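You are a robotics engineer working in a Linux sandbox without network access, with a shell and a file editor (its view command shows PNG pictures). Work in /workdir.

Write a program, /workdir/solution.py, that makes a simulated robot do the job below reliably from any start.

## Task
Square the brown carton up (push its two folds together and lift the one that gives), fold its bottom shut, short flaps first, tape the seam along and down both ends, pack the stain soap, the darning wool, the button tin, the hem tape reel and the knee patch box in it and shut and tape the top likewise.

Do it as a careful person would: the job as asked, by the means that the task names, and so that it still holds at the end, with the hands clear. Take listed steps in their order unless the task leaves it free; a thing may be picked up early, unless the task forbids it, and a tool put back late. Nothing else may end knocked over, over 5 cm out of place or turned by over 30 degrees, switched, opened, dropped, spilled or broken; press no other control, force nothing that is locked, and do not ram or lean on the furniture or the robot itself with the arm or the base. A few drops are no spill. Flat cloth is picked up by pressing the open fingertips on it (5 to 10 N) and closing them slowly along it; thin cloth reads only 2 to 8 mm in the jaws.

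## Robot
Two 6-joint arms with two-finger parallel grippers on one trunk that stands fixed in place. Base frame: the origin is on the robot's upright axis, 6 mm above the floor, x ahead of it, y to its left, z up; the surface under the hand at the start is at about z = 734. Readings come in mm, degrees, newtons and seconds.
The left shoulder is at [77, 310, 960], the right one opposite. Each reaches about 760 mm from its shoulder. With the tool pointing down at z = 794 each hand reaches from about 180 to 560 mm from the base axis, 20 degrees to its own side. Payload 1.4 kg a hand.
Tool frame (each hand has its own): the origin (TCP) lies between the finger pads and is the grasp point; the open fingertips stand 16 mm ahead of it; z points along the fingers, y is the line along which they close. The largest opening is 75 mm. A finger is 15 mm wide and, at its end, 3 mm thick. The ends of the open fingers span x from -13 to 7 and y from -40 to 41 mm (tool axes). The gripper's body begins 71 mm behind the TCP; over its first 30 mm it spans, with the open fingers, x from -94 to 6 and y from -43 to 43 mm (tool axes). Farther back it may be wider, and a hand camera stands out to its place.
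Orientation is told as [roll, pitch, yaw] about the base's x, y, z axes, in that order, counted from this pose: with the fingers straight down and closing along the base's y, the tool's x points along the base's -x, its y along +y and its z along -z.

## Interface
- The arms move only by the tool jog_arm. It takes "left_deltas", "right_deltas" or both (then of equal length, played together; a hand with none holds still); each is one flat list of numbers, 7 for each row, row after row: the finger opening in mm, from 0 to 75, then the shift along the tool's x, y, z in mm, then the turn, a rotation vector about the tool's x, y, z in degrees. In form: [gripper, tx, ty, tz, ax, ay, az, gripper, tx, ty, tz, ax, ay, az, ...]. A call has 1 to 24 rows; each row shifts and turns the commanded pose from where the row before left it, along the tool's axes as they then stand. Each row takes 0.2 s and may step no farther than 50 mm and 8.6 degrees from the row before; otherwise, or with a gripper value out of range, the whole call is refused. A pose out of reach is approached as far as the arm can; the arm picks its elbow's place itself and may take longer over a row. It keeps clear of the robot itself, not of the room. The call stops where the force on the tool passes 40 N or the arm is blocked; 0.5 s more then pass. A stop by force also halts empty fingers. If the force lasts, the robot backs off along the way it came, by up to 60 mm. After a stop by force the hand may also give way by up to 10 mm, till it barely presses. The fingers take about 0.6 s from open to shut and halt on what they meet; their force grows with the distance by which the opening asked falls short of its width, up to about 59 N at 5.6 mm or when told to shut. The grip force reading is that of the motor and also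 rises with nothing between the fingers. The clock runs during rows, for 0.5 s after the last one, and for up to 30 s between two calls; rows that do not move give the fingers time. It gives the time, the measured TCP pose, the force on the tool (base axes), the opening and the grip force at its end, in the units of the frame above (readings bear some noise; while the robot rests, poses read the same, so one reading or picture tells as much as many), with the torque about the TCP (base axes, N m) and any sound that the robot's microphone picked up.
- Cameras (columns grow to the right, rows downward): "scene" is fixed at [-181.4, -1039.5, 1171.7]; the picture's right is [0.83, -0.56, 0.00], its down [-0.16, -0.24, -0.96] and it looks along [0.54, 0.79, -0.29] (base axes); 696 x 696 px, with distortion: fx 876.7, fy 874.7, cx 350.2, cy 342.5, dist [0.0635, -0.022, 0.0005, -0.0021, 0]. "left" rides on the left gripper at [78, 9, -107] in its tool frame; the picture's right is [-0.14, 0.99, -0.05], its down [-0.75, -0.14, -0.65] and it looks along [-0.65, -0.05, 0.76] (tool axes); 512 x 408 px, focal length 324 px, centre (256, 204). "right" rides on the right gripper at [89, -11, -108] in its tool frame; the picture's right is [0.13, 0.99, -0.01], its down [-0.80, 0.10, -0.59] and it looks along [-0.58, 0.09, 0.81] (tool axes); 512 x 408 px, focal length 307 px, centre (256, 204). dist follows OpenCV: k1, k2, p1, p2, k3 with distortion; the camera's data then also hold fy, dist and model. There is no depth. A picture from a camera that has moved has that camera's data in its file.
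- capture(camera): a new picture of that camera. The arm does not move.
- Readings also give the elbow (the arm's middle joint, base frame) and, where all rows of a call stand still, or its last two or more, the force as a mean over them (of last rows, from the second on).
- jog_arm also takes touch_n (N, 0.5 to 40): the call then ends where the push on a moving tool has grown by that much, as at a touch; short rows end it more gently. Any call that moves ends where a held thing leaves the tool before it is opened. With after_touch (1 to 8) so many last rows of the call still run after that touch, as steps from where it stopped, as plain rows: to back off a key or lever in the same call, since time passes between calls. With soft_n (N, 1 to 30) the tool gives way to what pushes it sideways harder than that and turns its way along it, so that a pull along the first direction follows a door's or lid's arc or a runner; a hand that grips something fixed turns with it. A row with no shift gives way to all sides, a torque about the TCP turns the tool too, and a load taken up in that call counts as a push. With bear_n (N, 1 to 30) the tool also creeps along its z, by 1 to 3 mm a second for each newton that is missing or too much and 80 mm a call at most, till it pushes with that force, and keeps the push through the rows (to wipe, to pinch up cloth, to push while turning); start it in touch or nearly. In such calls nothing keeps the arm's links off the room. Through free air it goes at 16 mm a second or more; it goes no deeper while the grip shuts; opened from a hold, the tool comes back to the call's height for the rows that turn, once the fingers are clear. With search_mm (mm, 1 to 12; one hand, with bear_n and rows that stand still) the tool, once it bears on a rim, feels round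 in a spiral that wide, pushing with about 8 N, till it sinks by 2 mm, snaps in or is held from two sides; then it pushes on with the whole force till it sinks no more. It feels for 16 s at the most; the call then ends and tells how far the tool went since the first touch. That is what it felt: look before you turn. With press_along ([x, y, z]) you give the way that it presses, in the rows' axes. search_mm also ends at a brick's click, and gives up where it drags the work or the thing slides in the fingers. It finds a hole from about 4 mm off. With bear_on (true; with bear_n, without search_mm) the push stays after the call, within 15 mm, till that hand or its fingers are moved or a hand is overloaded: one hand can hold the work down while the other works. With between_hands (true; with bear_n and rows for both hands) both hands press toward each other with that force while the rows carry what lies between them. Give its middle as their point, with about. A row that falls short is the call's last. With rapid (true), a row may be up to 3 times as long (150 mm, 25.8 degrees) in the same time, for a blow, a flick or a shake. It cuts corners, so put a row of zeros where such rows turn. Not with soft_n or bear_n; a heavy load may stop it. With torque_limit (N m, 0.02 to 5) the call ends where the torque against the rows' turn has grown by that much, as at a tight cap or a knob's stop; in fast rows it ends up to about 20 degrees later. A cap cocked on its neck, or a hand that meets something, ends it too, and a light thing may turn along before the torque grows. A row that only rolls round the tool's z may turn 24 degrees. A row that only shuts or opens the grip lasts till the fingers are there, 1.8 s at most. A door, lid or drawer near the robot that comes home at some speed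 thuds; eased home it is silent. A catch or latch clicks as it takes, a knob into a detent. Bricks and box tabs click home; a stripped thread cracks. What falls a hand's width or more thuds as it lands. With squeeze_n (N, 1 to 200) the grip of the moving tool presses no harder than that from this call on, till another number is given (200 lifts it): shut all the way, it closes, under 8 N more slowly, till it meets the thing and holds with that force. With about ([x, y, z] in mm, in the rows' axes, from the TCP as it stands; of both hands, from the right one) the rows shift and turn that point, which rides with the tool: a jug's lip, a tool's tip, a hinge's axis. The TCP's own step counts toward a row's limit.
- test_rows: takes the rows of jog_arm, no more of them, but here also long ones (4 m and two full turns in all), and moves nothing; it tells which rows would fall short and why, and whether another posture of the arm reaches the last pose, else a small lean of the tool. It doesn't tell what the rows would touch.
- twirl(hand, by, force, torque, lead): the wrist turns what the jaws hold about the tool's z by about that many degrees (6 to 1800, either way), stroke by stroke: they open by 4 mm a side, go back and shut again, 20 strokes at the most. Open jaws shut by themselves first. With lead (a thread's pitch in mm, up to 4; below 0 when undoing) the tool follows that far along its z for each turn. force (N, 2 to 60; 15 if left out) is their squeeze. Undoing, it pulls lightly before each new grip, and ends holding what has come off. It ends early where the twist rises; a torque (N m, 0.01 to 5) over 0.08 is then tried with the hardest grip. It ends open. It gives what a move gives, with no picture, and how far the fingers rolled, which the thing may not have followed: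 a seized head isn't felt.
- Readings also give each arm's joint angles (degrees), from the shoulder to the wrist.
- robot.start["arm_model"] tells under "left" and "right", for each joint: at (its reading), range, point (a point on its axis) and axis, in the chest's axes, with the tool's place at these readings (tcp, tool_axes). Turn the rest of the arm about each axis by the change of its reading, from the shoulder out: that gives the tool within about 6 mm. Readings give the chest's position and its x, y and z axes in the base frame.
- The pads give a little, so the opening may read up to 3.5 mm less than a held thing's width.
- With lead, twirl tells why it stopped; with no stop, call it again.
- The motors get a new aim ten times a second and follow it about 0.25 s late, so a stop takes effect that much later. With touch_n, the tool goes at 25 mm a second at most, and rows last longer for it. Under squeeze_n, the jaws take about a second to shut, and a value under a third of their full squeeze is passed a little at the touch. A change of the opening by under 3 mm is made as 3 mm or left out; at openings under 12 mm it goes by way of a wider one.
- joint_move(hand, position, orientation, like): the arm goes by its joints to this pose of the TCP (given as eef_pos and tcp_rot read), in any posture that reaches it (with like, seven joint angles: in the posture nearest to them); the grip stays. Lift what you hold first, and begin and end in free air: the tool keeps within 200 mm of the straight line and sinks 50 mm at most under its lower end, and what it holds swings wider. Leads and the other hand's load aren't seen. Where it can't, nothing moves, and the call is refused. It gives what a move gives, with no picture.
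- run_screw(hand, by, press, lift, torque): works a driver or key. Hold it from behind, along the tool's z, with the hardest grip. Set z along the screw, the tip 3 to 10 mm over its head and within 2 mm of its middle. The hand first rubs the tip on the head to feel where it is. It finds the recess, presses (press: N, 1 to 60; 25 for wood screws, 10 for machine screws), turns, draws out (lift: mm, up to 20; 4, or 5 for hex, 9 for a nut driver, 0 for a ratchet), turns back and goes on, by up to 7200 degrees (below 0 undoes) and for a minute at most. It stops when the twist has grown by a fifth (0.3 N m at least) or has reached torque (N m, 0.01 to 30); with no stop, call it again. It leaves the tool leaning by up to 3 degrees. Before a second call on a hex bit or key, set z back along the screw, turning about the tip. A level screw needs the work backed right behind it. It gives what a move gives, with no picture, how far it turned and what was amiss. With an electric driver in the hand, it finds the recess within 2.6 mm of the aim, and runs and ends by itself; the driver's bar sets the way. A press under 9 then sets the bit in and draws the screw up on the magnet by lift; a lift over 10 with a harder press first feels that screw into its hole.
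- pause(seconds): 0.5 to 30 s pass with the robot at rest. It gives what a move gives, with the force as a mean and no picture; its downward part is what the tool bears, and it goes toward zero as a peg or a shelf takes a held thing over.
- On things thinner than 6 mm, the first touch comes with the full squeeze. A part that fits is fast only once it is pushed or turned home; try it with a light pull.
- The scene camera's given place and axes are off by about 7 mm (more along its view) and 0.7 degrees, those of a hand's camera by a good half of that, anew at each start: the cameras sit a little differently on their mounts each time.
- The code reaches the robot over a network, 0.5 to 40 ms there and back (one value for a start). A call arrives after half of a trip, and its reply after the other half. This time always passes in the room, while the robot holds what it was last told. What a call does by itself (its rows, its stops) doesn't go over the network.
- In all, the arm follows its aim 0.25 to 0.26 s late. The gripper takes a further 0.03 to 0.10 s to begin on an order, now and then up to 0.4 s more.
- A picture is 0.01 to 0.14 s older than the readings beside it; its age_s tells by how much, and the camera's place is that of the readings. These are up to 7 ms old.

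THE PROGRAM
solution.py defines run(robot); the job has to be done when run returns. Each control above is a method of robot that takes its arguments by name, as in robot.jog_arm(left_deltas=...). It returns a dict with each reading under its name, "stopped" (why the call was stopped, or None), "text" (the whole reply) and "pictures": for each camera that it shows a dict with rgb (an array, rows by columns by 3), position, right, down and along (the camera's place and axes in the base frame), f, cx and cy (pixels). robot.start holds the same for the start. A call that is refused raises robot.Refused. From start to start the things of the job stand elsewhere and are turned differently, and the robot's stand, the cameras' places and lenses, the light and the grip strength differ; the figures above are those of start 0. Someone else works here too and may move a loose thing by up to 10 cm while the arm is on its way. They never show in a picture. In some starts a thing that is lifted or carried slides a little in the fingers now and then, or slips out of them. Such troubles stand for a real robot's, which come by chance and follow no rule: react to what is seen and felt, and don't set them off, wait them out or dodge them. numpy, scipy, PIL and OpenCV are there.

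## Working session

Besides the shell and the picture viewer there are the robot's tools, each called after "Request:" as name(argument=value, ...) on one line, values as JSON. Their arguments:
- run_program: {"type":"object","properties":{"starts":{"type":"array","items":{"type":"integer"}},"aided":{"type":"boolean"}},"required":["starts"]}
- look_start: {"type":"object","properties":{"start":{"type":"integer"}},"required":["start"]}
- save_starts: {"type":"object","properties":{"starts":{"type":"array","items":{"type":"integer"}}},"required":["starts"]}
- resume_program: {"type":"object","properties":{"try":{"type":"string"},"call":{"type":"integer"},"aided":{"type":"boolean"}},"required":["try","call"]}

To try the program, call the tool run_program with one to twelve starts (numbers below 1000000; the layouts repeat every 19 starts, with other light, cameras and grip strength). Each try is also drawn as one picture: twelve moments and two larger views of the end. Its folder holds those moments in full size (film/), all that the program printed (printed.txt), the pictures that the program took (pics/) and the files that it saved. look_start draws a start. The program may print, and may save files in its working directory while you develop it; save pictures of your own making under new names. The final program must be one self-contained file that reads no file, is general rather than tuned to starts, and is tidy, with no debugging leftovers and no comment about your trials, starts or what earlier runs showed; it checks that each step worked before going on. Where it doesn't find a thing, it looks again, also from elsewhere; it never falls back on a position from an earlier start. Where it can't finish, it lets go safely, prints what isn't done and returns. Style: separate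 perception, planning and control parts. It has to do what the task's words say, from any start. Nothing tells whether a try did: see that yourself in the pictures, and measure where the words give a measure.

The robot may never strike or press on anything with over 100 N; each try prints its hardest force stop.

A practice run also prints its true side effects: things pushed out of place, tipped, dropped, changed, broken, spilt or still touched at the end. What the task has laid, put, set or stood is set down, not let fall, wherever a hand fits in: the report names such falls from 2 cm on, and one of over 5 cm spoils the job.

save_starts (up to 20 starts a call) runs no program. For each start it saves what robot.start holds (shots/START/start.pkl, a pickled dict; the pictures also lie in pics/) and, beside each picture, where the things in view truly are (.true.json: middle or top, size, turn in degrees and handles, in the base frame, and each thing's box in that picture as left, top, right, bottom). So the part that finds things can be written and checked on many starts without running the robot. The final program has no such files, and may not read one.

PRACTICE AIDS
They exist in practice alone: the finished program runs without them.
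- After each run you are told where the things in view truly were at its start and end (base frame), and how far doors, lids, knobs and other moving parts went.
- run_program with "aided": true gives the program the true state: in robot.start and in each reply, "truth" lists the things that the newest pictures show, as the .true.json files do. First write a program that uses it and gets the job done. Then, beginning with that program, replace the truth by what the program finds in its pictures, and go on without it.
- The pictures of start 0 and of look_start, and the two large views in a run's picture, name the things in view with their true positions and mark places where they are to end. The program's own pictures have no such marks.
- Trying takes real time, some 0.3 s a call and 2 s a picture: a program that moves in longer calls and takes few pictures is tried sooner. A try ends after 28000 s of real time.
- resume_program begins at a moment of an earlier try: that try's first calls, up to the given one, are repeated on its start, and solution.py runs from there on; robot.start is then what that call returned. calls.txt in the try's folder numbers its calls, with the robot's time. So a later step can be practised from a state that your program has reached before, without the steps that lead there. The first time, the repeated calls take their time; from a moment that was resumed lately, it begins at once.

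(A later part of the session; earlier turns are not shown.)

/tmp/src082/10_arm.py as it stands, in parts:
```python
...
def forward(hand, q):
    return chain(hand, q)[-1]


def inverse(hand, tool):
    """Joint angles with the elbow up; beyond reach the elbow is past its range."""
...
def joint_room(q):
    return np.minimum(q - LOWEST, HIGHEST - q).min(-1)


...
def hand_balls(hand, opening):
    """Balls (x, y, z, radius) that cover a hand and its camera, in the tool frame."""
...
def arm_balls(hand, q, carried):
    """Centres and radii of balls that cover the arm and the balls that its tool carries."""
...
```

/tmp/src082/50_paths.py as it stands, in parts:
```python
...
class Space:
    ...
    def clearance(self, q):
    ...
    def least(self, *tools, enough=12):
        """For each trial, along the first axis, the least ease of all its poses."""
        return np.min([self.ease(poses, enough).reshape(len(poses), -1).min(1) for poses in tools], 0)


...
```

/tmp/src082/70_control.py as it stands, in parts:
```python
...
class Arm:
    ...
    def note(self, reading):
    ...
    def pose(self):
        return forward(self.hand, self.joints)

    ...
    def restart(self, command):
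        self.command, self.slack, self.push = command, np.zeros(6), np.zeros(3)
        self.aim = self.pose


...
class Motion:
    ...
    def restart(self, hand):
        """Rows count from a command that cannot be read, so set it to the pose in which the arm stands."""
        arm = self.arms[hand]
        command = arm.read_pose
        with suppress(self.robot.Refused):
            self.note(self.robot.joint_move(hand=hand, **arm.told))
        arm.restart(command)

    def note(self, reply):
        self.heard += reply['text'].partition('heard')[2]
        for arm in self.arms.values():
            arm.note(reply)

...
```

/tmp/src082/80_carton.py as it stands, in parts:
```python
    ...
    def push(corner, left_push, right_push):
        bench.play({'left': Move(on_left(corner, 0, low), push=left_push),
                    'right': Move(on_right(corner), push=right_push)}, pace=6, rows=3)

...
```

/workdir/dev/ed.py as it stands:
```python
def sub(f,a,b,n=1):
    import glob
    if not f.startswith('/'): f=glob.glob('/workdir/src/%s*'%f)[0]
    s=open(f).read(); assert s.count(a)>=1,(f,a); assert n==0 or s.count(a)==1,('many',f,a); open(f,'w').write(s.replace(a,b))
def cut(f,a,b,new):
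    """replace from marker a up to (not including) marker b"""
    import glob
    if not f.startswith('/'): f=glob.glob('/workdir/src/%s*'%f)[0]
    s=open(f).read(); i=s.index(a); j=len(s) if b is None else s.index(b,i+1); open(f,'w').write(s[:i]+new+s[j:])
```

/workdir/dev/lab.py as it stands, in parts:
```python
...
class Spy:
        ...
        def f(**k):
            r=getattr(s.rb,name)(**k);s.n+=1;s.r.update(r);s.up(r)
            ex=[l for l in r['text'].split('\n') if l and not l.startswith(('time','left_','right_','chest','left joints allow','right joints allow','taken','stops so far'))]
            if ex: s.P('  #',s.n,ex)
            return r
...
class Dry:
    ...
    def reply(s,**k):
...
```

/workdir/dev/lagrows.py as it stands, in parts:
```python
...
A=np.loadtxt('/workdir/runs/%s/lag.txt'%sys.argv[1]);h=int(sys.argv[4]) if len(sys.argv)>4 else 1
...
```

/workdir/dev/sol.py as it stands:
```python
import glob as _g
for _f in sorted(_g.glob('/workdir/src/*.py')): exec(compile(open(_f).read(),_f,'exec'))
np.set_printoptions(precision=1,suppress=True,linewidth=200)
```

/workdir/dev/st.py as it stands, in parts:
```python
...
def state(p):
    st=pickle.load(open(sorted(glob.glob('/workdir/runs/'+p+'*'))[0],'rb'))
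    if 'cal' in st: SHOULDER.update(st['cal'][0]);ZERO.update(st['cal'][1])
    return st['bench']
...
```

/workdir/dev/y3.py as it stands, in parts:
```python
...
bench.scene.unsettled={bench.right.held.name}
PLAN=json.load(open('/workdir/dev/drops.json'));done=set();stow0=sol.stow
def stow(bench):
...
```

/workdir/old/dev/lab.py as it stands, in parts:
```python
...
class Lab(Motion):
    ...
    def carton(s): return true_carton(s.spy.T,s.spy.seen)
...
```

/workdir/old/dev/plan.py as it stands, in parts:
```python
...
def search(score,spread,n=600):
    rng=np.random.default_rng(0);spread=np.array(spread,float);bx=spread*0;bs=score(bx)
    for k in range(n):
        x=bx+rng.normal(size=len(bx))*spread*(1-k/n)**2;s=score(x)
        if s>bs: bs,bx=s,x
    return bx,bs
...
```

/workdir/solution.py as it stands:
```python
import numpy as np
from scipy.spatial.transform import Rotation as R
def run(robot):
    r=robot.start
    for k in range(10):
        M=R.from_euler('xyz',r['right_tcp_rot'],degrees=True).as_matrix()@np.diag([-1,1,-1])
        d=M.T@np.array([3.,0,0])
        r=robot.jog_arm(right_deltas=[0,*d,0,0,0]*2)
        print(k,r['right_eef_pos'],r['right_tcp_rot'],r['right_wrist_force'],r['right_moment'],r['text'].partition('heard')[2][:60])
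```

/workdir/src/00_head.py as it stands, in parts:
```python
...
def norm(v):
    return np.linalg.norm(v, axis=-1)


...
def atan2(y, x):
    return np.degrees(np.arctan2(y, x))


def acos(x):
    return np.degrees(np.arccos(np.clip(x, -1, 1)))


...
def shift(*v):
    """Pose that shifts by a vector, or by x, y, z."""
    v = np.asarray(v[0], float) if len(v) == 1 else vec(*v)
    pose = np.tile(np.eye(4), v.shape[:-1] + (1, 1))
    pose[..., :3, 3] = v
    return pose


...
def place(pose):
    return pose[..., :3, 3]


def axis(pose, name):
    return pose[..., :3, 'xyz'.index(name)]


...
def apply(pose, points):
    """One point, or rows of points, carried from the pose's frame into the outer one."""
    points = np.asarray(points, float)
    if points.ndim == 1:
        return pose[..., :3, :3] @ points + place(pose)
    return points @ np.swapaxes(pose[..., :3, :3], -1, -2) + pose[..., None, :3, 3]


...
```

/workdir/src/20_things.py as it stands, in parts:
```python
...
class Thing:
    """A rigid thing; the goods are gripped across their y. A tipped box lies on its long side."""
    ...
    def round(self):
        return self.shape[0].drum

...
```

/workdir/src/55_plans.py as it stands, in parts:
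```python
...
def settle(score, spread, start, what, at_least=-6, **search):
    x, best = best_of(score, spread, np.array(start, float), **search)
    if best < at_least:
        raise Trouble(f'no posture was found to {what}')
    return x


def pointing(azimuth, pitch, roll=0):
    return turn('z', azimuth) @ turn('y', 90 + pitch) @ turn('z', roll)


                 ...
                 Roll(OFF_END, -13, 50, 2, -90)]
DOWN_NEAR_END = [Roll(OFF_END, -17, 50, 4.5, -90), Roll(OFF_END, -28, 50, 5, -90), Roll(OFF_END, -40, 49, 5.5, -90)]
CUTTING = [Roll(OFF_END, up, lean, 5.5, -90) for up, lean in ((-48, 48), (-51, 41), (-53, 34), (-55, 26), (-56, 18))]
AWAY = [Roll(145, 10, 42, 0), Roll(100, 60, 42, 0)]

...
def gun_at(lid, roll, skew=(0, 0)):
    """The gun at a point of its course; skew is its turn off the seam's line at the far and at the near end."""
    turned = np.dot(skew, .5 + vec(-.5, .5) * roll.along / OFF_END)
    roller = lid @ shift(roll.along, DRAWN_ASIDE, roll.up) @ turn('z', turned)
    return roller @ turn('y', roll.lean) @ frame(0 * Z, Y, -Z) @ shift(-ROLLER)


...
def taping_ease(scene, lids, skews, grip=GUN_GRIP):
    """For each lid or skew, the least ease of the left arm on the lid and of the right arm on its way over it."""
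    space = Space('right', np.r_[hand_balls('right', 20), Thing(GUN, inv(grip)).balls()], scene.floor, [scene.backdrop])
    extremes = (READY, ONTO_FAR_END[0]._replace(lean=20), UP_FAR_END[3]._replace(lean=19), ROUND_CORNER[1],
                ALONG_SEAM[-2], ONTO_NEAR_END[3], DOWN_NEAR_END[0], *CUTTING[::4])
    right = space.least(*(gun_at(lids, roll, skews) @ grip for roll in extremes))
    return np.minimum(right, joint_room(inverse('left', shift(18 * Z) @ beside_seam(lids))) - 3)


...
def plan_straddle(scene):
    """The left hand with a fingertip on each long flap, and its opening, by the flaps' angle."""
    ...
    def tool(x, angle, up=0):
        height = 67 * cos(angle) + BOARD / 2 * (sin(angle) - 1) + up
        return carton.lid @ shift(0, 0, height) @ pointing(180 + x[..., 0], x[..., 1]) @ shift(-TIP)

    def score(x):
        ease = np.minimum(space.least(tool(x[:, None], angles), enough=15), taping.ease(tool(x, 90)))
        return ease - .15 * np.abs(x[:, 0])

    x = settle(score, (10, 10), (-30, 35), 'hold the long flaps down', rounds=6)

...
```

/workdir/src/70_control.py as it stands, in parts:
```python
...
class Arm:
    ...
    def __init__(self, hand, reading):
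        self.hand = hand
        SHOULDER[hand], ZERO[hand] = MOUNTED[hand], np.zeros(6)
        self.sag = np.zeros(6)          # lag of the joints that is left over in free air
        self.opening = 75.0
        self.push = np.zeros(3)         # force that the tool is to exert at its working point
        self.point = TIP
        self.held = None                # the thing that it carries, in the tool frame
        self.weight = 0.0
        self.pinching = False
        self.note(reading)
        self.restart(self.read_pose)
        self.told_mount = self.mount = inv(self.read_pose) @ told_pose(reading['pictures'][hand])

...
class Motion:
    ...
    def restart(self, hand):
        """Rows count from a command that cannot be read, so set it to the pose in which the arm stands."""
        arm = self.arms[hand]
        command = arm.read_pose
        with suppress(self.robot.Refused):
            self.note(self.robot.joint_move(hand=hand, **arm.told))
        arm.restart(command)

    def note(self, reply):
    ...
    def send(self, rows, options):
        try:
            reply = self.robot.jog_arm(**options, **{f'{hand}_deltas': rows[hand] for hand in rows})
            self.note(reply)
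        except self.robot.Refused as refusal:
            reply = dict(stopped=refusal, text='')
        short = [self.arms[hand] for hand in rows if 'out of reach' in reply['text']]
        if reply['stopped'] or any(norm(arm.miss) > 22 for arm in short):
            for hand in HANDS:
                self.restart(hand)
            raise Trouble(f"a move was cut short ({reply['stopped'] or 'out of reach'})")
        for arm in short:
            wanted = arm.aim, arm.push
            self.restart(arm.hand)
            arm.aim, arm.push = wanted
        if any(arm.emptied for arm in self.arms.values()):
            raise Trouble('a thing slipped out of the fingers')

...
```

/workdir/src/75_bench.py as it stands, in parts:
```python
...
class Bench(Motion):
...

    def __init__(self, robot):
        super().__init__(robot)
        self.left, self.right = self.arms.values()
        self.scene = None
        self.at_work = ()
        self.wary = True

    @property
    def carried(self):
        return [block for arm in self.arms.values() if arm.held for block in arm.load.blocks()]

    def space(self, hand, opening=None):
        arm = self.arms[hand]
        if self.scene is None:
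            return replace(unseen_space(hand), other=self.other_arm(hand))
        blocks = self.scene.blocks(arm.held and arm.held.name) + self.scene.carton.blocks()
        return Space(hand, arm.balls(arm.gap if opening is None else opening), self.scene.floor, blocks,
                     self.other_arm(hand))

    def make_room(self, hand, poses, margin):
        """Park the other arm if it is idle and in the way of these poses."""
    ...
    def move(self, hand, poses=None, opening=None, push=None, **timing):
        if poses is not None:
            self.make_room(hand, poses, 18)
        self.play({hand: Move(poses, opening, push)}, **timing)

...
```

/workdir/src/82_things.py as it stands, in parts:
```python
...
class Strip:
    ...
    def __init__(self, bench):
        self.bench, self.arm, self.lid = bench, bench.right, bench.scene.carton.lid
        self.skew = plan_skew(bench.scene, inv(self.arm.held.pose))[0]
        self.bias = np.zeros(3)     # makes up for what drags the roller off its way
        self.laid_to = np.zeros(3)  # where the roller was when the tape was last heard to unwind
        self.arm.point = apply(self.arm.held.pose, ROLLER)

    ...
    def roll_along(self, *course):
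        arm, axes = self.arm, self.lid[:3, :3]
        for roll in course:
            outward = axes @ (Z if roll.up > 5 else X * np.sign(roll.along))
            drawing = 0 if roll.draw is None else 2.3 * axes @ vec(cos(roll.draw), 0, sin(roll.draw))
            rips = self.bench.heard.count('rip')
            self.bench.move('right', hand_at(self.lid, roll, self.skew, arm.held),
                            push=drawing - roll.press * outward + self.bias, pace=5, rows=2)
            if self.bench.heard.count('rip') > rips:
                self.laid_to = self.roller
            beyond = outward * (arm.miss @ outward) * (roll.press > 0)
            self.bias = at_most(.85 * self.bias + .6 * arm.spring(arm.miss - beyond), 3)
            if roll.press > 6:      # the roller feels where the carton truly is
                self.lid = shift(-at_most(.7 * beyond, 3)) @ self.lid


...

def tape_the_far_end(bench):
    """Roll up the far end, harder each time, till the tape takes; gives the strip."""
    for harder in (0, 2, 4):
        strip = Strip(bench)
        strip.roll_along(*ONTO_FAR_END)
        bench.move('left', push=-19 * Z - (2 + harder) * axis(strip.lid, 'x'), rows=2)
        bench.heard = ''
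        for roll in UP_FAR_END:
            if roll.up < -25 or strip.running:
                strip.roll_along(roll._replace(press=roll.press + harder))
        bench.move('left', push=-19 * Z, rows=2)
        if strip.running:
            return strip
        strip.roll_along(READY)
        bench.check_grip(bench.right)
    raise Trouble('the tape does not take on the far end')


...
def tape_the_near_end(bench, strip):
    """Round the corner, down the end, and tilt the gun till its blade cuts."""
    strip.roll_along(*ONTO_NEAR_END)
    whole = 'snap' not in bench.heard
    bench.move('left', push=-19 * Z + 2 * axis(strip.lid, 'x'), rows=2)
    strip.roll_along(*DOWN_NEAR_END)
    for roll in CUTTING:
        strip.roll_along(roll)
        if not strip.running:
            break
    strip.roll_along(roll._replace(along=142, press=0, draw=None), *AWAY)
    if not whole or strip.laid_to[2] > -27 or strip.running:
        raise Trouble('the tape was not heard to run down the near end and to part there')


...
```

```bash
cd /workdir; cat src/50_paths.py; sed -n 1,103p src/10_arm.py
```

```text
# ============================================================== planning: free paths

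@dataclass
class Space:
    """What one arm has to keep clear of."""
    hand: str
    carried: np.ndarray
    floor: float
    blocks: list
    other: tuple = None

    def besides(self, blocks):
        return replace(self, blocks=self.blocks + blocks)

    def clearance(self, q):
        centres, radii = arm_balls(self.hand, q, self.carried)
        gap = np.minimum(centres[..., 2] - self.floor, block_distance(centres, BODY + self.blocks))
        if self.other is not None:
            there, size = self.other
            squares = (centres**2).sum(-1)[..., None] + (there**2).sum(-1)[..., None, :]
            apart = np.sqrt(np.abs(squares - 2 * centres @ np.swapaxes(there, -1, -2))) - size
            gap = np.minimum(gap, apart.min(-1) - 30)
        wrist_ahead = 264 * sin(q[..., 1]) + 252 * cos(q[..., 1] + q[..., 2] - 14) + 74 * cos(q[..., 1:4].sum(-1))
        return np.minimum((gap - radii).min(-1), wrist_ahead - 40)

    def ease(self, tools, enough=15):
        """The lesser of the joints' room (degrees) and the clearance (mm) at each tool pose."""
        q = inverse(self.hand, tools)
        return np.minimum(np.minimum(joint_room(q) - 3, self.clearance(q)), enough)

    def least(self, *tools, enough=12):
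        """For each trial, along the first axis, the least ease of all its poses."""
        return np.min([self.ease(poses, enough).reshape(len(poses), -1).min(1) for poses in tools], 0)


def free_path(space, start, goal, wanted=25):
    """Joint angles at the corners of a clear path, by two growing trees."""
    reach = vec(8, 8, 7, 5, 4, 3)
    ends = space.clearance(np.array([start, goal])) - 2

    def clear(a, b):
        q = np.linspace(a, b, int(norm((b - a) * reach) / 10) + 2)
        need = np.minimum(ends[0] + .12 * norm((q - start) * reach), ends[1] + .12 * norm((q - goal) * reach))
        return (space.clearance(q) >= np.minimum(need, wanted)).all()

    def straighten(path):
        kept, k = [path[0]], 0
        while k < len(path) - 1:
            k = next((j for j in range(len(path) - 1, k + 1, -1) if clear(path[k], path[j])), k + 1)
            kept.append(path[k])
        return kept

    if clear(start, goal):
        return [start, goal]
    rng = np.random.default_rng(0)
    trees = ([[start]], [[goal]])
    for k in range(600):
        target = start + rng.random() * (goal - start) + rng.normal(size=6) * min(8 + k / 4, 45)
        target = np.clip(target, LOWEST + 6, HIGHEST - 6)
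        branch = min(trees[k % 2], key=lambda b: norm((b[-1] - target) * reach))
        step = target - branch[-1]
        new = branch[-1] + step * min(1, rng.uniform(40, 200) / norm(step * reach))
        if not clear(branch[-1], new):
            continue
        trees[k % 2].append(branch + [new])
        facing = min(trees[1 - k % 2], key=lambda b: norm((b[-1] - new) * reach))
        if clear(new, facing[-1]):
            path = straighten(branch + [new] + facing[::-1])
            path = [q for a, b in zip(path, path[1:]) for q in np.linspace(a, b, 4, endpoint=False)] + path[-1:]
            return straighten(path[::-1])[::1 if k % 2 else -1]
    if wanted > 10:
        return free_path(space, start, goal, wanted / 2)
    raise Trouble(f'the {space.hand} arm has no clear way')
# ============================================================== model: arms

HANDS = ('left', 'right')
OTHER = {'left': 'right', 'right': 'left'}
MOUNTED = {'left': vec(60, 300, 960), 'right': vec(60, -300, 960)}
SHOULDER, ZERO = dict(MOUNTED), {hand: np.zeros(6) for hand in HANDS}       # set by the calibration
LINKS = (((0, 0, 0), 'z'), ((20, 0, 0), 'y'), ((0, 0, 264), 'y'),
         ((245, 0, 60), 'y'), ((74, 0, 0), 'z'), ((0, 0, 0), 'x'))
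FLANGE = shift(166.3, 0, -44) @ turn('y', 90)
LOWEST = vec(-140, -88, -66, -88, -88, -118)
HIGHEST = vec(140, 118, 85, 88, 88, 118)
STIFFNESS = np.radians(vec(80, 80, 80, 10, 10, 10))    # N m for each degree of lag
FRICTION = vec(.45, .45, .45, 1.05, 1, .85)            # lag that overcomes a joint's friction
DRAG = vec(.13, .13, .12, .4, .2, 0)                   # more of that lag for each N m of load
FLEX = vec(0, .03, .02, .35, .25, .3)                  # unread bending, degrees for each N m
PLAY = vec(.18, .15, .15, .06, .18, 0)                 # unread backlash
TIP = vec(-6, 0, 16)                                   # shut fingertips, in the tool frame
BODY = [Block(shift(-28, 0, 660), vec(200, 447, 200)), Block(shift(-40, 0, 1300), vec(60, 40, 500)),
        *(Block(shift(foot - 40 * Z), vec(55, 55, 100), drum=True) for foot in MOUNTED.values())]


def chain(hand, q):
    """Poses of the six joints and of the tool."""
    poses = [shift(SHOULDER[hand])]
    for k, (offset, name) in enumerate(LINKS):
        poses.append(poses[-1] @ shift(offset) @ turn(name, q[..., k] + ZERO[hand][k]))
    return poses[1:] + [poses[-1] @ FLANGE]


def forward(hand, q):
    return chain(hand, q)[-1]


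def inverse(hand, tool):
    """Joint angles with the elbow up; beyond reach the elbow is past its range."""
    wrist = tool @ inv(FLANGE)
    w = place(wrist) - SHOULDER[hand]
    q1 = atan2(w[..., 1], w[..., 0])
    m = turn('z', -q1) @ wrist
    pitch = atan2(-m[..., 2, 0], m[..., 0, 0])
    q5 = 90 - acos(m[..., 1, 0])
    q6 = atan2(-m[..., 1, 2], m[..., 1, 1])
    out = norm(w[..., :2]) - 20 - 74 * cos(pitch)
    up = w[..., 2] + 74 * sin(pitch)
    upper, fore, span = 264, np.hypot(245, 60), np.hypot(out, up)
    q2 = 90 - atan2(up, out) - acos((upper**2 + span**2 - fore**2) / (2 * upper * span))
    q3 = 90 + atan2(60, 245) - acos((upper**2 + fore**2 - span**2) / (2 * upper * fore))
    q3 = q3 - np.maximum(span - upper - fore, 0)
    return vec(q1, q2, q3, pitch - q2 - q3, q5, q6) - ZERO[hand]


def told_tool(hand, q):
    """The tool's pose as the robot reckons it, without the calibration."""
    return shift(MOUNTED[hand] - SHOULDER[hand]) @ forward(hand, q - ZERO[hand])


def told_joints(hand, tool):
    return inverse(hand, shift(SHOULDER[hand] - MOUNTED[hand]) @ tool) + ZERO[hand]


def joint_room(q):
    return np.minimum(q - LOWEST, HIGHEST - q).min(-1)


def levers(poses, point):
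    """Joint torques (6 x 3, N m) of unit forces at a point."""
    return np.stack([np.cross(axis(pose, name), point - place(pose))
                     for pose, (_, name) in zip(poses, LINKS)], -2) / 1000


def gravity(poses):
    """Joint torques of the arm's own weight."""
    at = [place(pose) for pose in poses]
    weights = (((at[1] + at[2]) / 2, 12.8), ((at[2] + at[3]) / 2, 8.8), (at[4], 4.4),
               (apply(poses[5], (40, 0, 0)), 3.9), (apply(poses[6], (-30, 0, -90)), 6.9))
    return -sum(weight * levers(poses, point)[..., 2] * (np.arange(6) <= link)
                for link, (point, weight) in enumerate(weights, 1))


def true_joints(hand, read, lag):
    """Joint angles of the links, given those of the motors and their lag behind the command."""
    torque = gravity(chain(hand, read)) - STIFFNESS * lag
    return read + FLEX * torque + PLAY * np.tanh(torque / vec(.2, .2, .2, .05, .05, .05))


def hand_balls(hand, opening):
    """Balls (x, y, z, radius) that cover a hand and its camera, in the tool frame."""
    finger = [(-3, 1, 11, 4), (-7, 3, -15, 8), (-14, 5, -38, 13), (-10, 5, -60, 14), (-42, 5, -58, 14)]
    balls = [(x, side * (opening / 2 + y), z, r) for side in (1, -1) for x, y, z, r in finger]
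    balls += [(x, y, -80, 12) for x in (-84, -58, -31, -4) for y in (-33, 0, 33)]
    balls += [(x, 0, x / 6 - 132, 8) for x in (5, 23, 41, 59)]
    balls += [(-44, 0, -120, 32), (-44, 0, -166, 36), (89, 8 if hand == 'left' else -8, -116, 19)]
    return np.array(balls, float)


def arm_balls(hand, q, carried):
    """Centres and radii of balls that cover the arm and the balls that its tool carries."""
    poses = chain(hand, q)
    shoulder, elbow, wrist = (place(pose) for pose in poses[1:4])
    motor = apply(poses[4], [(0, 0, 46), (21, 0, 75), (-21, 0, 75), (0, 21, 75), (0, -21, 75)])
    links = [*(wrist + s * (elbow - wrist) for s in (0, .25, .5, .75, 1)), .6 * elbow + .4 * shoulder]
    centres = np.concatenate([apply(poses[6], carried[:, :3]), motor, np.stack(links, -2)], -2)
    return centres, np.r_[carried[:, 3], 33, 14, 14, 14, 14, 40, 38, 38, 45, 55, 45]
```

```bash
cd /workdir; cat dev/lagrows.py; cat dev/st.py; cat > dev/side.py <<'E'
# arm-arm clearance (model) when the left hand begins its sidestep
import sys,glob,re
from st import *
for pat in sys.argv[1:]:
  for d in sorted(glob.glob('/workdir/runs/'+pat)):
    L=open(d+'/log.txt').read().split('\n');A=np.loadtxt(d+'/lag.txt')
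    def q(n,h):
        r=A[(A[:,0]<=n)&(A[:,1]==h)][-1];return r[2:8],r[8:14]
    prev=''
    for l in L:
        m=re.search(r'T\[\s*(-?\d+)',prev)
        if 'tape_the:' in l and m and -85<int(m.group(1))<-40:
            n=int(l.split()[0]);o=[]
            R=arm_balls('right',q(n,1)[0],hand_balls('right',20))
            for k in range(4):
                ql,lag=q(n+k,0)
                c,r=arm_balls('left',ql,hand_balls('left',20))
                D=norm(c[:,None]-R[0])-r[:,None]-R[1];i,j=np.unravel_index(D.argmin(),D.shape)
                o.append('%.0f(%d,%d)'%(D.min(),i,j))
            T=forward('left',q(n,0)[0]);z=axis(T,'z')
            print(d.split('/')[-1],n,*o,'L',place(T).round(),'head %.0f pitch %.0f'%(atan2(z[1],z[0]),90-acos(-z[2])))
        if l[:1].isdigit(): prev=l
E
dev/py dev/side.py '113_*' '110_*' '102_*'; grep -h "would meet" runs/1[01]*/log.txt | cut -c1-200
```

```text
import sys,numpy as np
np.set_printoptions(precision=1,suppress=True,linewidth=200,floatmode='fixed')
A=np.loadtxt('/workdir/runs/%s/lag.txt'%sys.argv[1]);h=int(sys.argv[4]) if len(sys.argv)>4 else 1
for r in A:
    if int(sys.argv[2])<=r[0]<=int(sys.argv[3]) and r[1]==h: print(int(r[0]),'q',r[4:10],'lag',r[10:16],'push',r[22:25])
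from sol import *
import sol,lab,pickle,glob
from lab import I,cs
np.set_printoptions(precision=1,suppress=True,linewidth=170)
def state(p):
    st=pickle.load(open(sorted(glob.glob('/workdir/runs/'+p+'*'))[0],'rb'))
    if 'cal' in st: SHOULDER.update(st['cal'][0]);ZERO.update(st['cal'][1])
    return st['bench']
def dry(k,n=0):
    fs=sorted(glob.glob('/workdir/view/dry/%d_*.pkl'%k),key=lambda f:int(f.split('_')[-1][:-4]));return [s for s in (pickle.load(open(f,'rb')) for f in fs) if s][n]
113_start214 320 460(5,28) 490(38,38) 475(19,28) 475(19,28) L [ 359.  209. 1456.] head -39 pitch -6
113_start214 839 477(5,28) 490(38,38) 480(19,28) 478(19,28) L [ 374.  224. 1426.] head -29 pitch -1
113_start215 340 485(5,21) 485(5,21) 490(5,21) 490(38,38) L [ 394.  233. 1447.] head -28 pitch -6
113_start216 319 490(38,38) 490(38,38) 465(5,21) 467(5,21) L [ 384.  233. 1463.] head -27 pitch -9
113_start216 842 490(38,38) 490(38,38) 490(38,38) 490(38,38) L [ 391.  261. 1459.] head -15 pitch -9
113_start217 338 482(5,21) 490(38,38) 454(5,21) 455(5,21) L [ 379.  232. 1471.] head -27 pitch -11
113_start217 850 490(38,38) 490(38,38) 490(38,38) 490(38,38) L [ 386.  254. 1461.] head -17 pitch -9
113_start218 343 490(38,38) 490(38,38) 490(38,38) 490(38,38) L [ 401.  275. 1489.] head -11 pitch -16
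113_start218 856 490(38,38) 490(38,38) 489(19,28) 486(19,28) L [ 399.  245. 1418.] head -20 pitch -0
113_start218 954 485(5,21) 490(38,38) 490(38,38) 490(38,38) L [ 378.  232. 1418.] head -25 pitch 1
113_start219 324 490(38,38) 490(38,38) 490(38,38) 490(38,38) L [ 376.  249. 1497.] head -22 pitch -16
113_start219 842 490(38,38) 490(38,38) 487(28,28) 480(28,28) L [ 388.  255. 1455.] head -15 pitch -8
113_start220 342 475(5,28) 490(38,38) 461(5,28) 465(5,28) L [ 377.  225. 1456.] head -31 pitch -7
113_start220 867 490(38,38) 490(38,38) 490(38,38) 486(28,28) L [ 393.  258. 1446.] head -16 pitch -6
113_start221 350 485(5,32) 490(38,38) 488(19,28) 486(19,28) L [ 380.  225. 1451.] head -31 pitch -6
113_start221 862 481(5,21) 490(38,38) 489(5,21) 487(5,21) L [ 383.  230. 1418.] head -26 pitch 0
113_start222 329 490(38,38) 490(38,38) 474(19,28) 472(19,28) L [ 383.  238. 1467.] head -24 pitch -10
113_start222 840 490(38,38) 490(38,38) 490(38,38) 487(28,28) L [ 389.  245. 1435.] head -19 pitch -3
113_start223 333 484(5,21) 490(38,38) 438(5,21) 442(5,21) L [ 394.  239. 1456.] head -25 pitch -8
113_start223 835 473(5,21) 490(38,38) 467(5,21) 466(5,28) L [ 385.  233. 1421.] head -25 pitch -0
113_start224 326 490(38,38) 490(38,38) 490(38,38) 490(38,38) L [ 388.  243. 1467.] head -25 pitch -10
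113_start224 940 490(38,38) 490(38,38) 485(19,28) 483(19,28) L [ 388.  242. 1427.] head -22 pitch -2
113_start225 324 490(38,38) 490(38,38) 490(38,38) 490(38,38) L [ 387.  245. 1471.] head -23 pitch -11
113_start225 836 471(5,21) 490(38,38) 477(5,21) 474(5,21) L [ 376.  221. 1409.] head -30 pitch 3
110_start206 325 475(5,21) 490(38,38) 462(5,28) 461(5,28) L [ 375.  226. 1464.] head -31 pitch -9
110_start206 867 483(5,21) 490(38,38) 481(19,28) 479(19,28) L [ 385.  234. 1429.] head -25 pitch -2
110_start209 326 490(38,38) 490(38,38) 490(19,28) 490(19,28) L [ 374.  242. 1483.] head -24 pitch -13
110_start209 840 490(38,38) 490(38,38) 490(38,38) 490(38,38) L [ 393.  266. 1459.] head -12 pitch -9
110_start212 329 455(5,28) 488(5,28) 453(5,28) 456(5,28) L [ 370.  215. 1446.] head -35 pitch -5
110_start212 1121 479(5,21) 490(38,38) 482(5,21) 480(5,21) L [ 383.  229. 1416.] head -26 pitch 1
102_start196 323 450(5,28) 480(5,21) 427(5,28) 430(5,28) L [ 377.  210. 1434.] head -39 pitch -2
102_start196 832 462(5,28) 490(38,38) 464(5,28) 463(5,28) L [ 379.  218. 1405.] head -33 pitch 3
102_start197 326 483(5,28) 490(38,38) 476(19,28) 475(19,28) L [ 374.  227. 1459.] head -30 pitch -8
102_start197 421 436(5,28) 467(5,28) 470(19,28) 468(19,28) L [ 337.  192. 1432.] head -46 pitch -1
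102_start197 515 425(5,28) 458(5,28) 459(5,28) 459(5,28) L [ 335.  189. 1427.] head -47 pitch 0
102_start198 322 485(5,32) 490(38,38) 476(5,28) 476(19,28) L [ 379.  227. 1462.] head -30 pitch -9
102_start198 418 438(5,28) 473(5,28) 477(19,28) 476(19,28) L [ 336.  189. 1439.] head -48 pitch -2
102_start198 503 443(5,28) 477(5,28) 478(19,28) 478(19,28) L [ 337.  191. 1441.] head -47 pitch -2
102_start199 338 490(38,38) 490(38,38) 490(38,38) 490(38,38) L [ 395.  264. 1485.] head -16 pitch -15
102_start199 919 490(38,38) 490(38,38) 490(38,38) 490(38,38) L [ 403.  260. 1434.] head -14 pitch -4
102_start200 323 490(38,38) 490(38,38) 490(38,38) 490(38,38) L [ 378.  264. 1512.] head -16 pitch -20
102_start200 834 490(38,38) 490(38,38) 487(28,28) 481(28,28) L [ 380.  243. 1452.] head -21 pitch -7
102_start201 327 484(5,28) 490(38,38) 473(19,28) 473(19,28) L [ 378.  230. 1465.] head -30 pitch -9
102_start201 420 432(5,28) 466(5,28) 468(5,28) 469(19,28) L [ 336.  187. 1431.] head -49 pitch -0
102_start201 502 432(5,28) 463(5,28) 468(19,28) 467(19,28) L [ 338.  190. 1433.] head -48 pitch -1
102_start202 331 479(5,32) 490(38,38) 481(5,28) 481(19,28) L [ 380.  222. 1450.] head -32 pitch -6
102_start202 424 443(5,28) 477(5,28) 487(19,28) 486(19,28) L [ 340.  188. 1429.] head -48 pitch -0
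102_start202 505 447(5,28) 479(5,28) 489(19,28) 488(19,28) L [ 341.  189. 1431.] head -48 pitch -0
102_start203 328 486(5,32) 490(38,38) 490(38,38) 490(38,38) L [ 378.  224. 1454.] head -32 pitch -7
  # 72 ["right hand out of reach, approached as far as the arm can: row 6 (row 6: the arm would meet the robot's body; short by 6.0 mm and 0.0 degrees)"]
  # 341 ['left hand out of reach, approached as far as the arm can: row 1 (row 1: the arm would meet the other arm; short by 17.0 mm and 3.0 degrees)']
```

```bash
cd /workdir; sed -i 's/r\[2:8\],r\[8:14\]/r[4:10],r[10:16]/' dev/side.py; sed -i "s/'L',place(T).round(),/'L',place(T).round(),'cmd %.0f'%cm,/; s/^            T=forward('left',q(n,0)\[0\])/            a=arm_balls('left',sum(q(n,0)),hand_balls('left',20));b=arm_balls('right',sum(q(n,1)),hand_balls('right',20));cm=(norm(a[0][:,None]-b[0])-a[1][:,None]-b[1]).min()\n&/" dev/side.py; dev/py dev/side.py '113_*' '110_*' '102_start19*'
```

```text
113_start214 320 26(30,19) 38(10,7) 34(10,5) 40(10,5) L [ 443. -206.  946.] cmd 33 head -11 pitch 27
113_start214 839 33(30,19) 40(10,7) 45(10,5) 48(10,5) L [ 465. -198.  871.] cmd 47 head -10 pitch 25
113_start215 340 14(30,7) 14(30,7) 16(30,7) 48(10,6) L [ 470. -167.  928.] cmd 29 head -12 pitch 30
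113_start216 319 27(30,19) 39(10,7) 42(10,5) 46(10,5) L [ 455. -192.  941.] cmd 42 head -15 pitch 26
113_start216 842 41(30,19) 47(10,7) 51(10,5) 56(10,5) L [ 446. -160.  867.] cmd 53 head -7 pitch 27
113_start217 338 36(30,19) 38(10,7) 55(10,5) 58(10,5) L [ 449. -204.  953.] cmd 46 head -18 pitch 24
113_start217 850 42(30,19) 44(10,7) 54(10,5) 59(10,5) L [ 444. -181.  878.] cmd 52 head -11 pitch 26
113_start218 343 35(30,7) 43(10,6) 59(10,5) 63(10,5) L [ 442. -153.  921.] cmd 42 head -14 pitch 29
113_start218 856 38(30,7) 45(10,6) 65(10,5) 67(10,5) L [ 477. -170.  849.] cmd 47 head -12 pitch 29
113_start218 954 40(30,19) 51(10,6) 64(10,5) 67(10,5) L [ 471. -176.  847.] cmd 57 head -2 pitch 23
113_start219 324 36(10,7) 44(10,7) 42(10,5) 44(10,5) L [ 427. -188.  948.] cmd 52 head -12 pitch 25
113_start219 842 32(10,7) 34(10,7) 44(10,5) 48(10,5) L [ 450. -186.  873.] cmd 52 head -12 pitch 24
113_start220 342 31(30,19) 38(10,7) 46(10,5) 51(10,5) L [ 451. -197.  930.] cmd 46 head -14 pitch 28
113_start220 867 33(30,19) 35(10,7) 50(10,5) 54(10,5) L [ 454. -157.  855.] cmd 42 head -6 pitch 27
113_start221 350 26(30,19) 34(10,7) 49(10,5) 51(10,5) L [ 463. -189.  933.] cmd 40 head -10 pitch 26
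113_start221 862 30(30,19) 35(10,7) 51(10,5) 55(10,5) L [ 475. -189.  859.] cmd 43 head -10 pitch 26
113_start222 329 33(10,7) 32(10,6) 54(10,5) 58(10,5) L [ 454. -198.  938.] cmd 48 head -15 pitch 24
113_start222 840 35(10,7) 35(10,6) 50(10,5) 56(10,5) L [ 466. -181.  863.] cmd 52 head -10 pitch 25
113_start223 333 32(30,7) 36(10,6) 59(10,5) 62(10,5) L [ 459. -189.  929.] cmd 38 head -20 pitch 29
113_start223 835 40(30,7) 45(10,6) 69(10,5) 73(10,5) L [ 466. -191.  855.] cmd 51 head -14 pitch 29
113_start224 326 24(30,19) 37(10,7) 47(10,5) 50(10,5) L [ 451. -158.  922.] cmd 35 head -5 pitch 28
113_start224 940 37(30,19) 38(11,5) 55(10,5) 59(10,5) L [ 462. -174.  848.] cmd 49 head -9 pitch 28
113_start225 324 24(30,19) 38(10,7) 53(10,5) 57(10,5) L [ 451. -169.  928.] cmd 39 head -9 pitch 27
113_start225 836 35(30,19) 44(10,7) 53(10,5) 58(10,5) L [ 478. -192.  854.] cmd 52 head -10 pitch 27
110_start206 325 27(30,7) 40(10,7) 64(10,5) 67(10,5) L [ 448. -197.  944.] cmd 43 head -14 pitch 26
110_start206 867 30(30,7) 37(11,5) 64(10,5) 68(10,5) L [ 468. -182.  869.] cmd 42 head -9 pitch 26
110_start209 326 31(10,7) 38(10,7) 39(10,5) 40(10,5) L [ 434. -197.  936.] cmd 46 head -12 pitch 24
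110_start209 840 25(10,7) 30(10,7) 41(10,5) 42(10,5) L [ 449. -158.  862.] cmd 36 head -6 pitch 25
110_start212 329 34(30,19) 42(10,6) 56(10,5) 62(10,5) L [ 460. -204.  934.] cmd 45 head -12 pitch 25
110_start212 1121 41(30,19) 47(10,7) 56(10,5) 61(10,5) L [ 477. -191.  860.] cmd 50 head -12 pitch 26
102_start196 323 13(30,7) 31(30,7) 69(10,5) 74(10,5) L [ 468. -181.  931.] cmd 25 head -12 pitch 31
102_start196 832 25(30,7) 38(30,7) 70(10,5) 74(10,5) L [ 481. -176.  856.] cmd 39 head -7 pitch 30
102_start197 326 28(30,19) 36(10,7) 45(10,5) 49(10,5) L [ 448. -198.  927.] cmd 44 head -12 pitch 26
102_start197 421 42(10,9) 50(10,7) 44(10,5) 45(10,5) L [ 453. -207.  926.] cmd 55 head 0 pitch 19
102_start197 515 44(10,9) 50(10,7) 41(10,5) 46(10,5) L [ 459. -211.  925.] cmd 63 head -1 pitch 19
102_start198 322 32(30,19) 37(10,7) 53(10,5) 56(10,5) L [ 459. -191.  950.] cmd 47 head -11 pitch 24
102_start198 418 44(30,19) 54(10,7) 50(10,5) 52(10,5) L [ 453. -203.  950.] cmd 59 head 1 pitch 19
102_start198 503 46(30,19) 56(10,7) 49(10,5) 51(10,5) L [ 453. -202.  950.] cmd 58 head 2 pitch 18
102_start199 338 39(30,7) 42(10,6) 58(10,5) 63(10,5) L [ 439. -167.  922.] cmd 46 head -15 pitch 30
102_start199 919 39(30,7) 44(10,6) 60(10,5) 64(10,5) L [ 464. -162.  847.] cmd 52 head -13 pitch 29
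```

```bash
cd /workdir; grep -n "def settle" -A22 src/*.py | cut -d- -f3- ; cat > /tmp/e1.py <<'E'
import sys;sys.path.insert(0,'/workdir/dev')
from ed import *
# near end: harder while no tape comes off
sub('55',"""DOWN_NEAR_END = [Roll(OFF_END, -17, 50, 4.5, -90), Roll(OFF_END, -28, 50, 5, -90), Roll(OFF_END, -40, 49, 5.5, -90)]
CUTTING = [Roll(OFF_END, up, lean, 5.5, -90) for up, lean in ((-48, 48), (-51, 41), (-53, 34), (-55, 26), (-56, 18))]
""","""DOWN_NEAR_END = [Roll(OFF_END, -17, 50, 4.5, -90), Roll(OFF_END, -28, 50, 5, -90), Roll(OFF_END, -40, 49, 5.5, -90),
                 Roll(OFF_END, -48, 48, 5.5, -90)]
CUTTING = [Roll(OFF_END, up, lean, 5.5, -90) for up, lean in ((-51, 41), (-53, 34), (-55, 26), (-56, 18))]
""")
sub('55',"DOWN_NEAR_END[0], *CUTTING[::4])","*DOWN_NEAR_END[::3], CUTTING[-1])")
sub('82',"""        self.laid_to = np.zeros(3)  # where the roller was when the tape was last heard to unwind
""","""        self.laid_to = np.zeros(3)  # where the roller was when the whole strip was last heard to unwind
""")
sub('82',"""    @property
    def roller(self):""","""    @property
    def unwound(self):
        return self.bench.heard.partition('snap')[0].count('rip')

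    @property
    def roller(self):""")
sub('82',"rips = self.bench.heard.count('rip')","before = self.unwound")
sub('82',"if self.bench.heard.count('rip') > rips:","if self.unwound > before:")
sub('82','''    """Round the corner, down the end, and tilt the gun till its blade cuts."""
    strip.roll_along(*ONTO_NEAR_END)
    whole = 'snap' not in bench.heard
    bench.move('left', push=-19 * Z + 2 * axis(strip.lid, 'x'), rows=2)
    strip.roll_along(*DOWN_NEAR_END)
''','''    """Round the corner, down the end, harder where no tape comes off, and tilt the gun till its blade cuts."""
    strip.roll_along(*ONTO_NEAR_END)
    harder = 0
    hold_against(bench, 2)
    for roll in DOWN_NEAR_END:
        strip.roll_along(roll._replace(press=roll.press + harder))
        if strip.laid_to[2] - strip.roller[2] > 23 and 'snap' not in bench.heard:
            harder += 1.5
            hold_against(bench, 2 + harder / 2)
            strip.roll_along(roll._replace(press=roll.press + harder))
''')
sub('82',"if not whole or strip.laid_to[2] > -27 or strip.running:","if strip.laid_to[2] > -27 or 'snap' not in bench.heard:")
sub('82',"""        bench.move('left', push=-19 * Z - (2 + harder) * axis(strip.lid, 'x'), rows=2)
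""","""        hold_against(bench, -2 - harder)
""")
sub('82',"""        bench.move('left', push=-19 * Z, rows=2)
        if strip.running:""","""        hold_against(bench, 0)
        if strip.running:""")
sub('82','''def tape_the_far_end(bench):''','''def hold_against(bench, along):
    """The left hand, bearing on the lid, pushes this hard along the seam to take up the roller's push."""
    bench.move('left', push=-19 * Z + along * axis(bench.scene.carton.lid, 'x'), rows=2)


def tape_the_far_end(bench):''')
# restart that was refused
sub('70','''        """Rows count from a command that cannot be read, so set it to the pose in which the arm stands."""
        arm = self.arms[hand]
        command = arm.read_pose
        with suppress(self.robot.Refused):
            self.note(self.robot.joint_move(hand=hand, **arm.told))
''','''        """Rows count from a command that cannot be read, so set it to the pose in which the arm stands."""
        arm = self.arms[hand]
        command, arm.adrift = arm.read_pose, True
        with suppress(self.robot.Refused):
            self.note(self.robot.joint_move(hand=hand, **arm.told))
            arm.adrift = False
''')
sub('70',"""        self.pinching = False
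        self.note(reading)""","""        self.pinching = False
        self.adrift = False             # whether the command is only guessed
        self.note(reading)""")
sub('70',"""        short = [self.arms[hand] for hand in rows if 'out of reach' in reply['text']]
        if reply['stopped'] or any(norm(arm.miss) > 22 for arm in short):
""","""        moved, short = [self.arms[hand] for hand in rows], 'out of reach' in reply['text']
        if reply['stopped'] or short and any(norm(arm.miss) > 22 for arm in moved):
""")
sub('70',"""        for arm in short:
            wanted = arm.aim, arm.push
            self.restart(arm.hand)
            arm.aim, arm.push = wanted
""","""        for arm in moved:
            if short or arm.adrift:
                wanted = arm.aim, arm.push
                self.restart(arm.hand)
                arm.aim, arm.push = wanted
""")
sub('55',"return carton.lid @ shift(0, 0, height) @ pointing(180 + x[..., 0], x[..., 1]) @ shift(-TIP)","return carton.lid @ shift(x[..., 2], 0, height) @ pointing(180 + x[..., 0], x[..., 1]) @ shift(-TIP)")
sub('55',"""        return ease - .15 * np.abs(x[:, 0])

    x = settle(score, (10, 10), (-30, 35), 'hold the long flaps down', rounds=6)""","""        return ease - .15 * np.abs(x[:, 0]) - .02 * x[:, 2]**2

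    x = settle(score, (10, 10, 8), (-30, 35, 5), 'hold the long flaps down', rounds=8)""")
E
python3 /tmp/e1.py; cat > /tmp/t1.py <<'E'
import glob,re
from st import *
for d in sorted(glob.glob('/workdir/runs/113_*')):
    for n in re.findall(r'MARK (\d+) tape_the_seam',open(d+'/log.txt').read()):
        b=state(d.split('/')[-1]+'/s_%04d'%int(n));sc=b['scene'] if isinstance(b,dict) else b.scene
        tool,op=plan_straddle(sc);c=sc.carton
        gun=Thing(GUN,gun_at(c.lid,ONTO_LID[-1]))
        R=arm_balls('right',inverse('right',gun.pose@GUN_GRIP),hand_balls('right',gun.width))
        T=tool(90);q=inverse('left',T);a=arm_balls('left',q,hand_balls('left',20));z=axis(inv(c.lid)@T,'z')
        print(d[-3:],n,'flaps %.0f'%min(c.upper[1],c.upper[3]),'tip',apply(inv(c.lid)@T,TIP),'head %.0f pitch %.0f'%(atan2(z[1],z[0]),90-acos(-z[2])),'gap %.0f'%(norm(a[0][:,None]-R[0])-a[1][:,None]-R[1]).min(),'room %.0f'%joint_room(q))
E
dev/py /tmp/t1.py
```

```text
    x, best = best_of(score, spread, np.array(start, float), **search)
    if best < at_least:
        raise Trouble(f'no posture was found to {what}')
    return x


def pointing(azimuth, pitch, roll=0):
    return turn('z', azimuth) @ turn('y', 90 + pitch) @ turn('z', roll)


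def unseen_space(hand):
    """What is safe before anything has been seen: well above the table and near the robot."""
    return Space(hand, hand_balls(hand, 75), TABLE_AT_MOST + 80, [Block(shift(900, 0, 900), vec(260, 900, 500))])


def survey_postures(space, mount, start, count, seed):
    """Postures as unlike as can be from which the camera sees the table, in a short order."""
    hand = space.hand
    q = np.random.default_rng(seed).uniform((-55, -35, -50, -30, -60, -100), (55, 50, 45, 82, 60, 100), (12000, 6))
    camera = forward(hand, q) @ mount
    sight = axis(camera @ turn('x', PAST_FINGERS), 'z')
    distance = (place(camera)[:, 2] - TABLE_AT_MOST) / np.maximum(-sight[:, 2], .01)
214 279 flaps 52 tip [ 0.9 -0.   0. ] head 167 pitch 28 gap 49 room 28
214 797 flaps 52 tip [0.7 0.  0. ] head 170 pitch 29 gap 45 room 37
215 279 flaps 52 tip [0.8 0.  0. ] head 171 pitch 29 gap 45 room 29
215 360 flaps 88 tip [0. 0. 0.] head 180 pitch 23 gap 49 room 37
215 383 flaps 89 tip [ 0.8 -0.  -0. ] head 179 pitch 23 gap 51 room 18
216 278 flaps 52 tip [ 0.8 -0.  -0. ] head 171 pitch 29 gap 45 room 39
216 801 flaps 53 tip [ 1.5 -0.  -0. ] head 170 pitch 29 gap 45 room 43
217 286 flaps 52 tip [ 1.5  0.  -0. ] head 171 pitch 29 gap 45 room 39
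217 809 flaps 52 tip [1.6 0.  0. ] head 170 pitch 29 gap 45 room 45
218 301 flaps 51 tip [0.6 0.  0. ] head 171 pitch 29 gap 45 room 52
218 814 flaps 51 tip [ 1.1  0.  -0. ] head 170 pitch 29 gap 45 room 45
218 904 flaps 90 tip [ 0.2 -0.   0. ] head 180 pitch 23 gap 49 room 38
219 282 flaps 52 tip [ 1.4 -0.  -0. ] head 170 pitch 29 gap 45 room 44
219 793 flaps 52 tip [4.5 0.  0. ] head 180 pitch 27 gap 44 room 36
220 290 flaps 52 tip [ 0.6 -0.  -0. ] head 170 pitch 29 gap 45 room 35
220 826 flaps 52 tip [1.7 0.  0. ] head 170 pitch 29 gap 45 room 44
221 285 flaps 51 tip [ 1.4 -0.   0. ] head 170 pitch 29 gap 45 room 36
221 821 flaps 52 tip [ 1. -0.  0.] head 170 pitch 29 gap 45 room 39
222 280 flaps 52 tip [ 1. -0. -0.] head 170 pitch 29 gap 45 room 40
222 799 flaps 52 tip [ 1. -0. -0.] head 170 pitch 29 gap 45 room 46
223 291 flaps 52 tip [-0.  0.  0.] head 171 pitch 29 gap 45 room 41
223 794 flaps 52 tip [ 0.9 -0.   0. ] head 170 pitch 29 gap 45 room 40
224 283 flaps 52 tip [ 1.8 -0.  -0. ] head 170 pitch 29 gap 45 room 40
224 898 flaps 52 tip [ 1.9 -0.  -0. ] head 170 pitch 29 gap 45 room 44
225 283 flaps 51 tip [ 1.9 -0.   0. ] head 170 pitch 29 gap 45 room 43
225 795 flaps 51 tip [ 1. -0.  0.] head 170 pitch 29 gap 45 room 36
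```

```bash
cd /workdir; cat > /tmp/e2.py <<'E'
import sys;sys.path.insert(0,'/workdir/dev')
from ed import *
sub('55',"""        ease = np.minimum(space.least(tool(x[:, None], angles), enough=15), taping.ease(tool(x, 90)))
        return ease - .15 * np.abs(x[:, 0]) - .02 * x[:, 2]**2
""","""        off_the_gun = taping.clearance(inverse('left', tool(x, 90))) - 15      # both arms give way as they press
        ease = np.minimum(space.least(tool(x[:, None], angles), enough=15), off_the_gun)
        return ease - .15 * np.abs(x[:, 0] + 10) - .01 * x[:, 2]**2
""")
sub('55',"(10, 10, 8), (-30, 35, 5)","(8, 8, 8), (-15, 30, 10)")
E
python3 /tmp/e2.py; dev/py /tmp/t1.py; grep -n "hold_against\|adrift" src/*.py
```

```text
214 279 flaps 52 tip [5.3 0.  0. ] head 161 pitch 26 gap 60 room 42
214 797 flaps 52 tip [ 4.4 -0.  -0. ] head 160 pitch 26 gap 60 room 52
215 279 flaps 52 tip [ 6.9 -0.   0. ] head 165 pitch 27 gap 60 room 40
215 360 flaps 88 tip [ 0.1 -0.   0. ] head 170 pitch 23 gap 62 room 48
215 383 flaps 89 tip [-0.1 -0.  -0. ] head 170 pitch 23 gap 62 room 37
216 278 flaps 52 tip [ 6.7  0.  -0. ] head 165 pitch 27 gap 60 room 49
216 801 flaps 53 tip [ 6.1  0.  -0. ] head 165 pitch 27 gap 59 room 46
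217 286 flaps 52 tip [6.9 0.  0. ] head 166 pitch 27 gap 60 room 48
217 809 flaps 52 tip [ 6.5  0.  -0. ] head 164 pitch 27 gap 60 room 49
218 301 flaps 51 tip [ 6.2  0.  -0. ] head 165 pitch 27 gap 60 room 56
218 814 flaps 51 tip [8.1 0.  0. ] head 165 pitch 28 gap 60 room 54
218 904 flaps 90 tip [ 0.1  0.  -0. ] head 170 pitch 23 gap 61 room 48
219 282 flaps 52 tip [ 8.6 -0.  -0. ] head 164 pitch 28 gap 60 room 48
219 793 flaps 52 tip [ 6.7 -0.  -0. ] head 165 pitch 27 gap 60 room 49
220 290 flaps 52 tip [6.9 0.  0. ] head 165 pitch 27 gap 60 room 45
220 826 flaps 52 tip [6. 0. 0.] head 165 pitch 27 gap 59 room 48
221 285 flaps 51 tip [ 5.9 -0.  -0. ] head 162 pitch 27 gap 60 room 49
221 821 flaps 52 tip [ 7.7 -0.   0. ] head 165 pitch 27 gap 60 room 48
222 280 flaps 52 tip [ 7. -0. -0.] head 165 pitch 27 gap 60 room 50
222 799 flaps 52 tip [5.7 0.  0. ] head 161 pitch 27 gap 60 room 53
223 291 flaps 52 tip [6.2 0.  0. ] head 165 pitch 27 gap 59 room 51
223 794 flaps 52 tip [ 7.8 -0.   0. ] head 165 pitch 28 gap 60 room 49
224 283 flaps 52 tip [ 5.8 -0.  -0. ] head 164 pitch 27 gap 60 room 47
224 898 flaps 52 tip [ 4.4  0.  -0. ] head 160 pitch 26 gap 60 room 55
225 283 flaps 51 tip [ 6.5  0.  -0. ] head 163 pitch 27 gap 60 room 50
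225 795 flaps 51 tip [ 6.5 -0.   0. ] head 165 pitch 27 gap 60 room 45
src/70_control.py:20:        self.adrift = False             # whether the command is only guessed
src/70_control.py:134:        command, arm.adrift = arm.read_pose, True
src/70_control.py:137:            arm.adrift = False
src/70_control.py:187:            if short or arm.adrift:
src/82_things.py:129:def hold_against(bench, along):
src/82_things.py:139:        hold_against(bench, -2 - harder)
src/82_things.py:144:        hold_against(bench, 0)
src/82_things.py:175:    hold_against(bench, 2)
src/82_things.py:180:            hold_against(bench, 2 + harder / 2)
```

```bash
cd /workdir; cat > /tmp/e3.py <<'E'
import sys;sys.path.insert(0,'/workdir/dev')
from ed import *
sub('55',"return ease - .15 * np.abs(x[:, 0] + 10) - .01 * x[:, 2]**2","return ease - .3 * np.abs(x[:, 0] + 10) - .005 * x[:, 2]**2")
E
python3 /tmp/e3.py; dev/py /tmp/t1.py | head -8; grep -n "adrift\|__dict__\|vars(" dev/lab.py; dev/dryall 19 2>&1 | tail -22
```

```text
214 279 flaps 52 tip [9.1 0.  0. ] head 164 pitch 28 gap 60 room 36
214 797 flaps 52 tip [ 9.2  0.  -0. ] head 165 pitch 28 gap 60 room 46
215 279 flaps 52 tip [11.7 -0.   0. ] head 166 pitch 28 gap 60 room 39
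215 360 flaps 88 tip [-0.8  0.   0. ] head 170 pitch 23 gap 63 room 49
215 383 flaps 89 tip [ 2.3 -0.   0. ] head 170 pitch 23 gap 63 room 37
216 278 flaps 52 tip [10.9 -0.   0. ] head 166 pitch 28 gap 60 room 48
216 801 flaps 53 tip [10.7 -0.  -0. ] head 165 pitch 28 gap 60 room 47
217 286 flaps 52 tip [11.7  0.  -0. ] head 166 pitch 28 gap 60 room 48
67:        st=pickle.load(open(resume,'rb'));bench=Bench.__new__(Bench);bench.__dict__.update(st['bench'],robot=spy,at_work=(),wary=True);spy.n=st['n'];spy.seen={**st['seen'],**spy.seen};state=st['state']
89:            for v in a[0]: v.__dict__.pop('edges',0)
106:        if not dry: pickle.dump(dict(bench={k:v for k,v in bench.__dict__.items() if k!='robot' and not callable(v)},n=spy.n,seen=spy.seen,state=state,cal=(dict(SHOULDER),dict(ZERO))),open('s_%04d.pkl'%spy.n,'wb'))
139:        if first: exec(open('/workdir/dev/'+first).read() if first.endswith('.py') else first,dict(vars(sol),b=bench,bench=bench,Stop=Stop,P=P,spy=spy,mark=mark,I=I))
141:        if last: exec(open('/workdir/dev/'+last).read(),dict(vars(sol),b=bench,P=P))
145:ORIG=dict(vars(sol))
plain OK: 19
```

```bash
cd /workdir; cp -r src old/src115; sed -i 's/^ORIG=dict(vars(sol))/sol.Arm.adrift=False\n&/' dev/lab.py; dev/use "real='all'"; cat solution.py
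```

```text
import sys; sys.path.insert(0,'/workdir/dev')
import lab
def run(robot): lab.run(robot,real='all')
```

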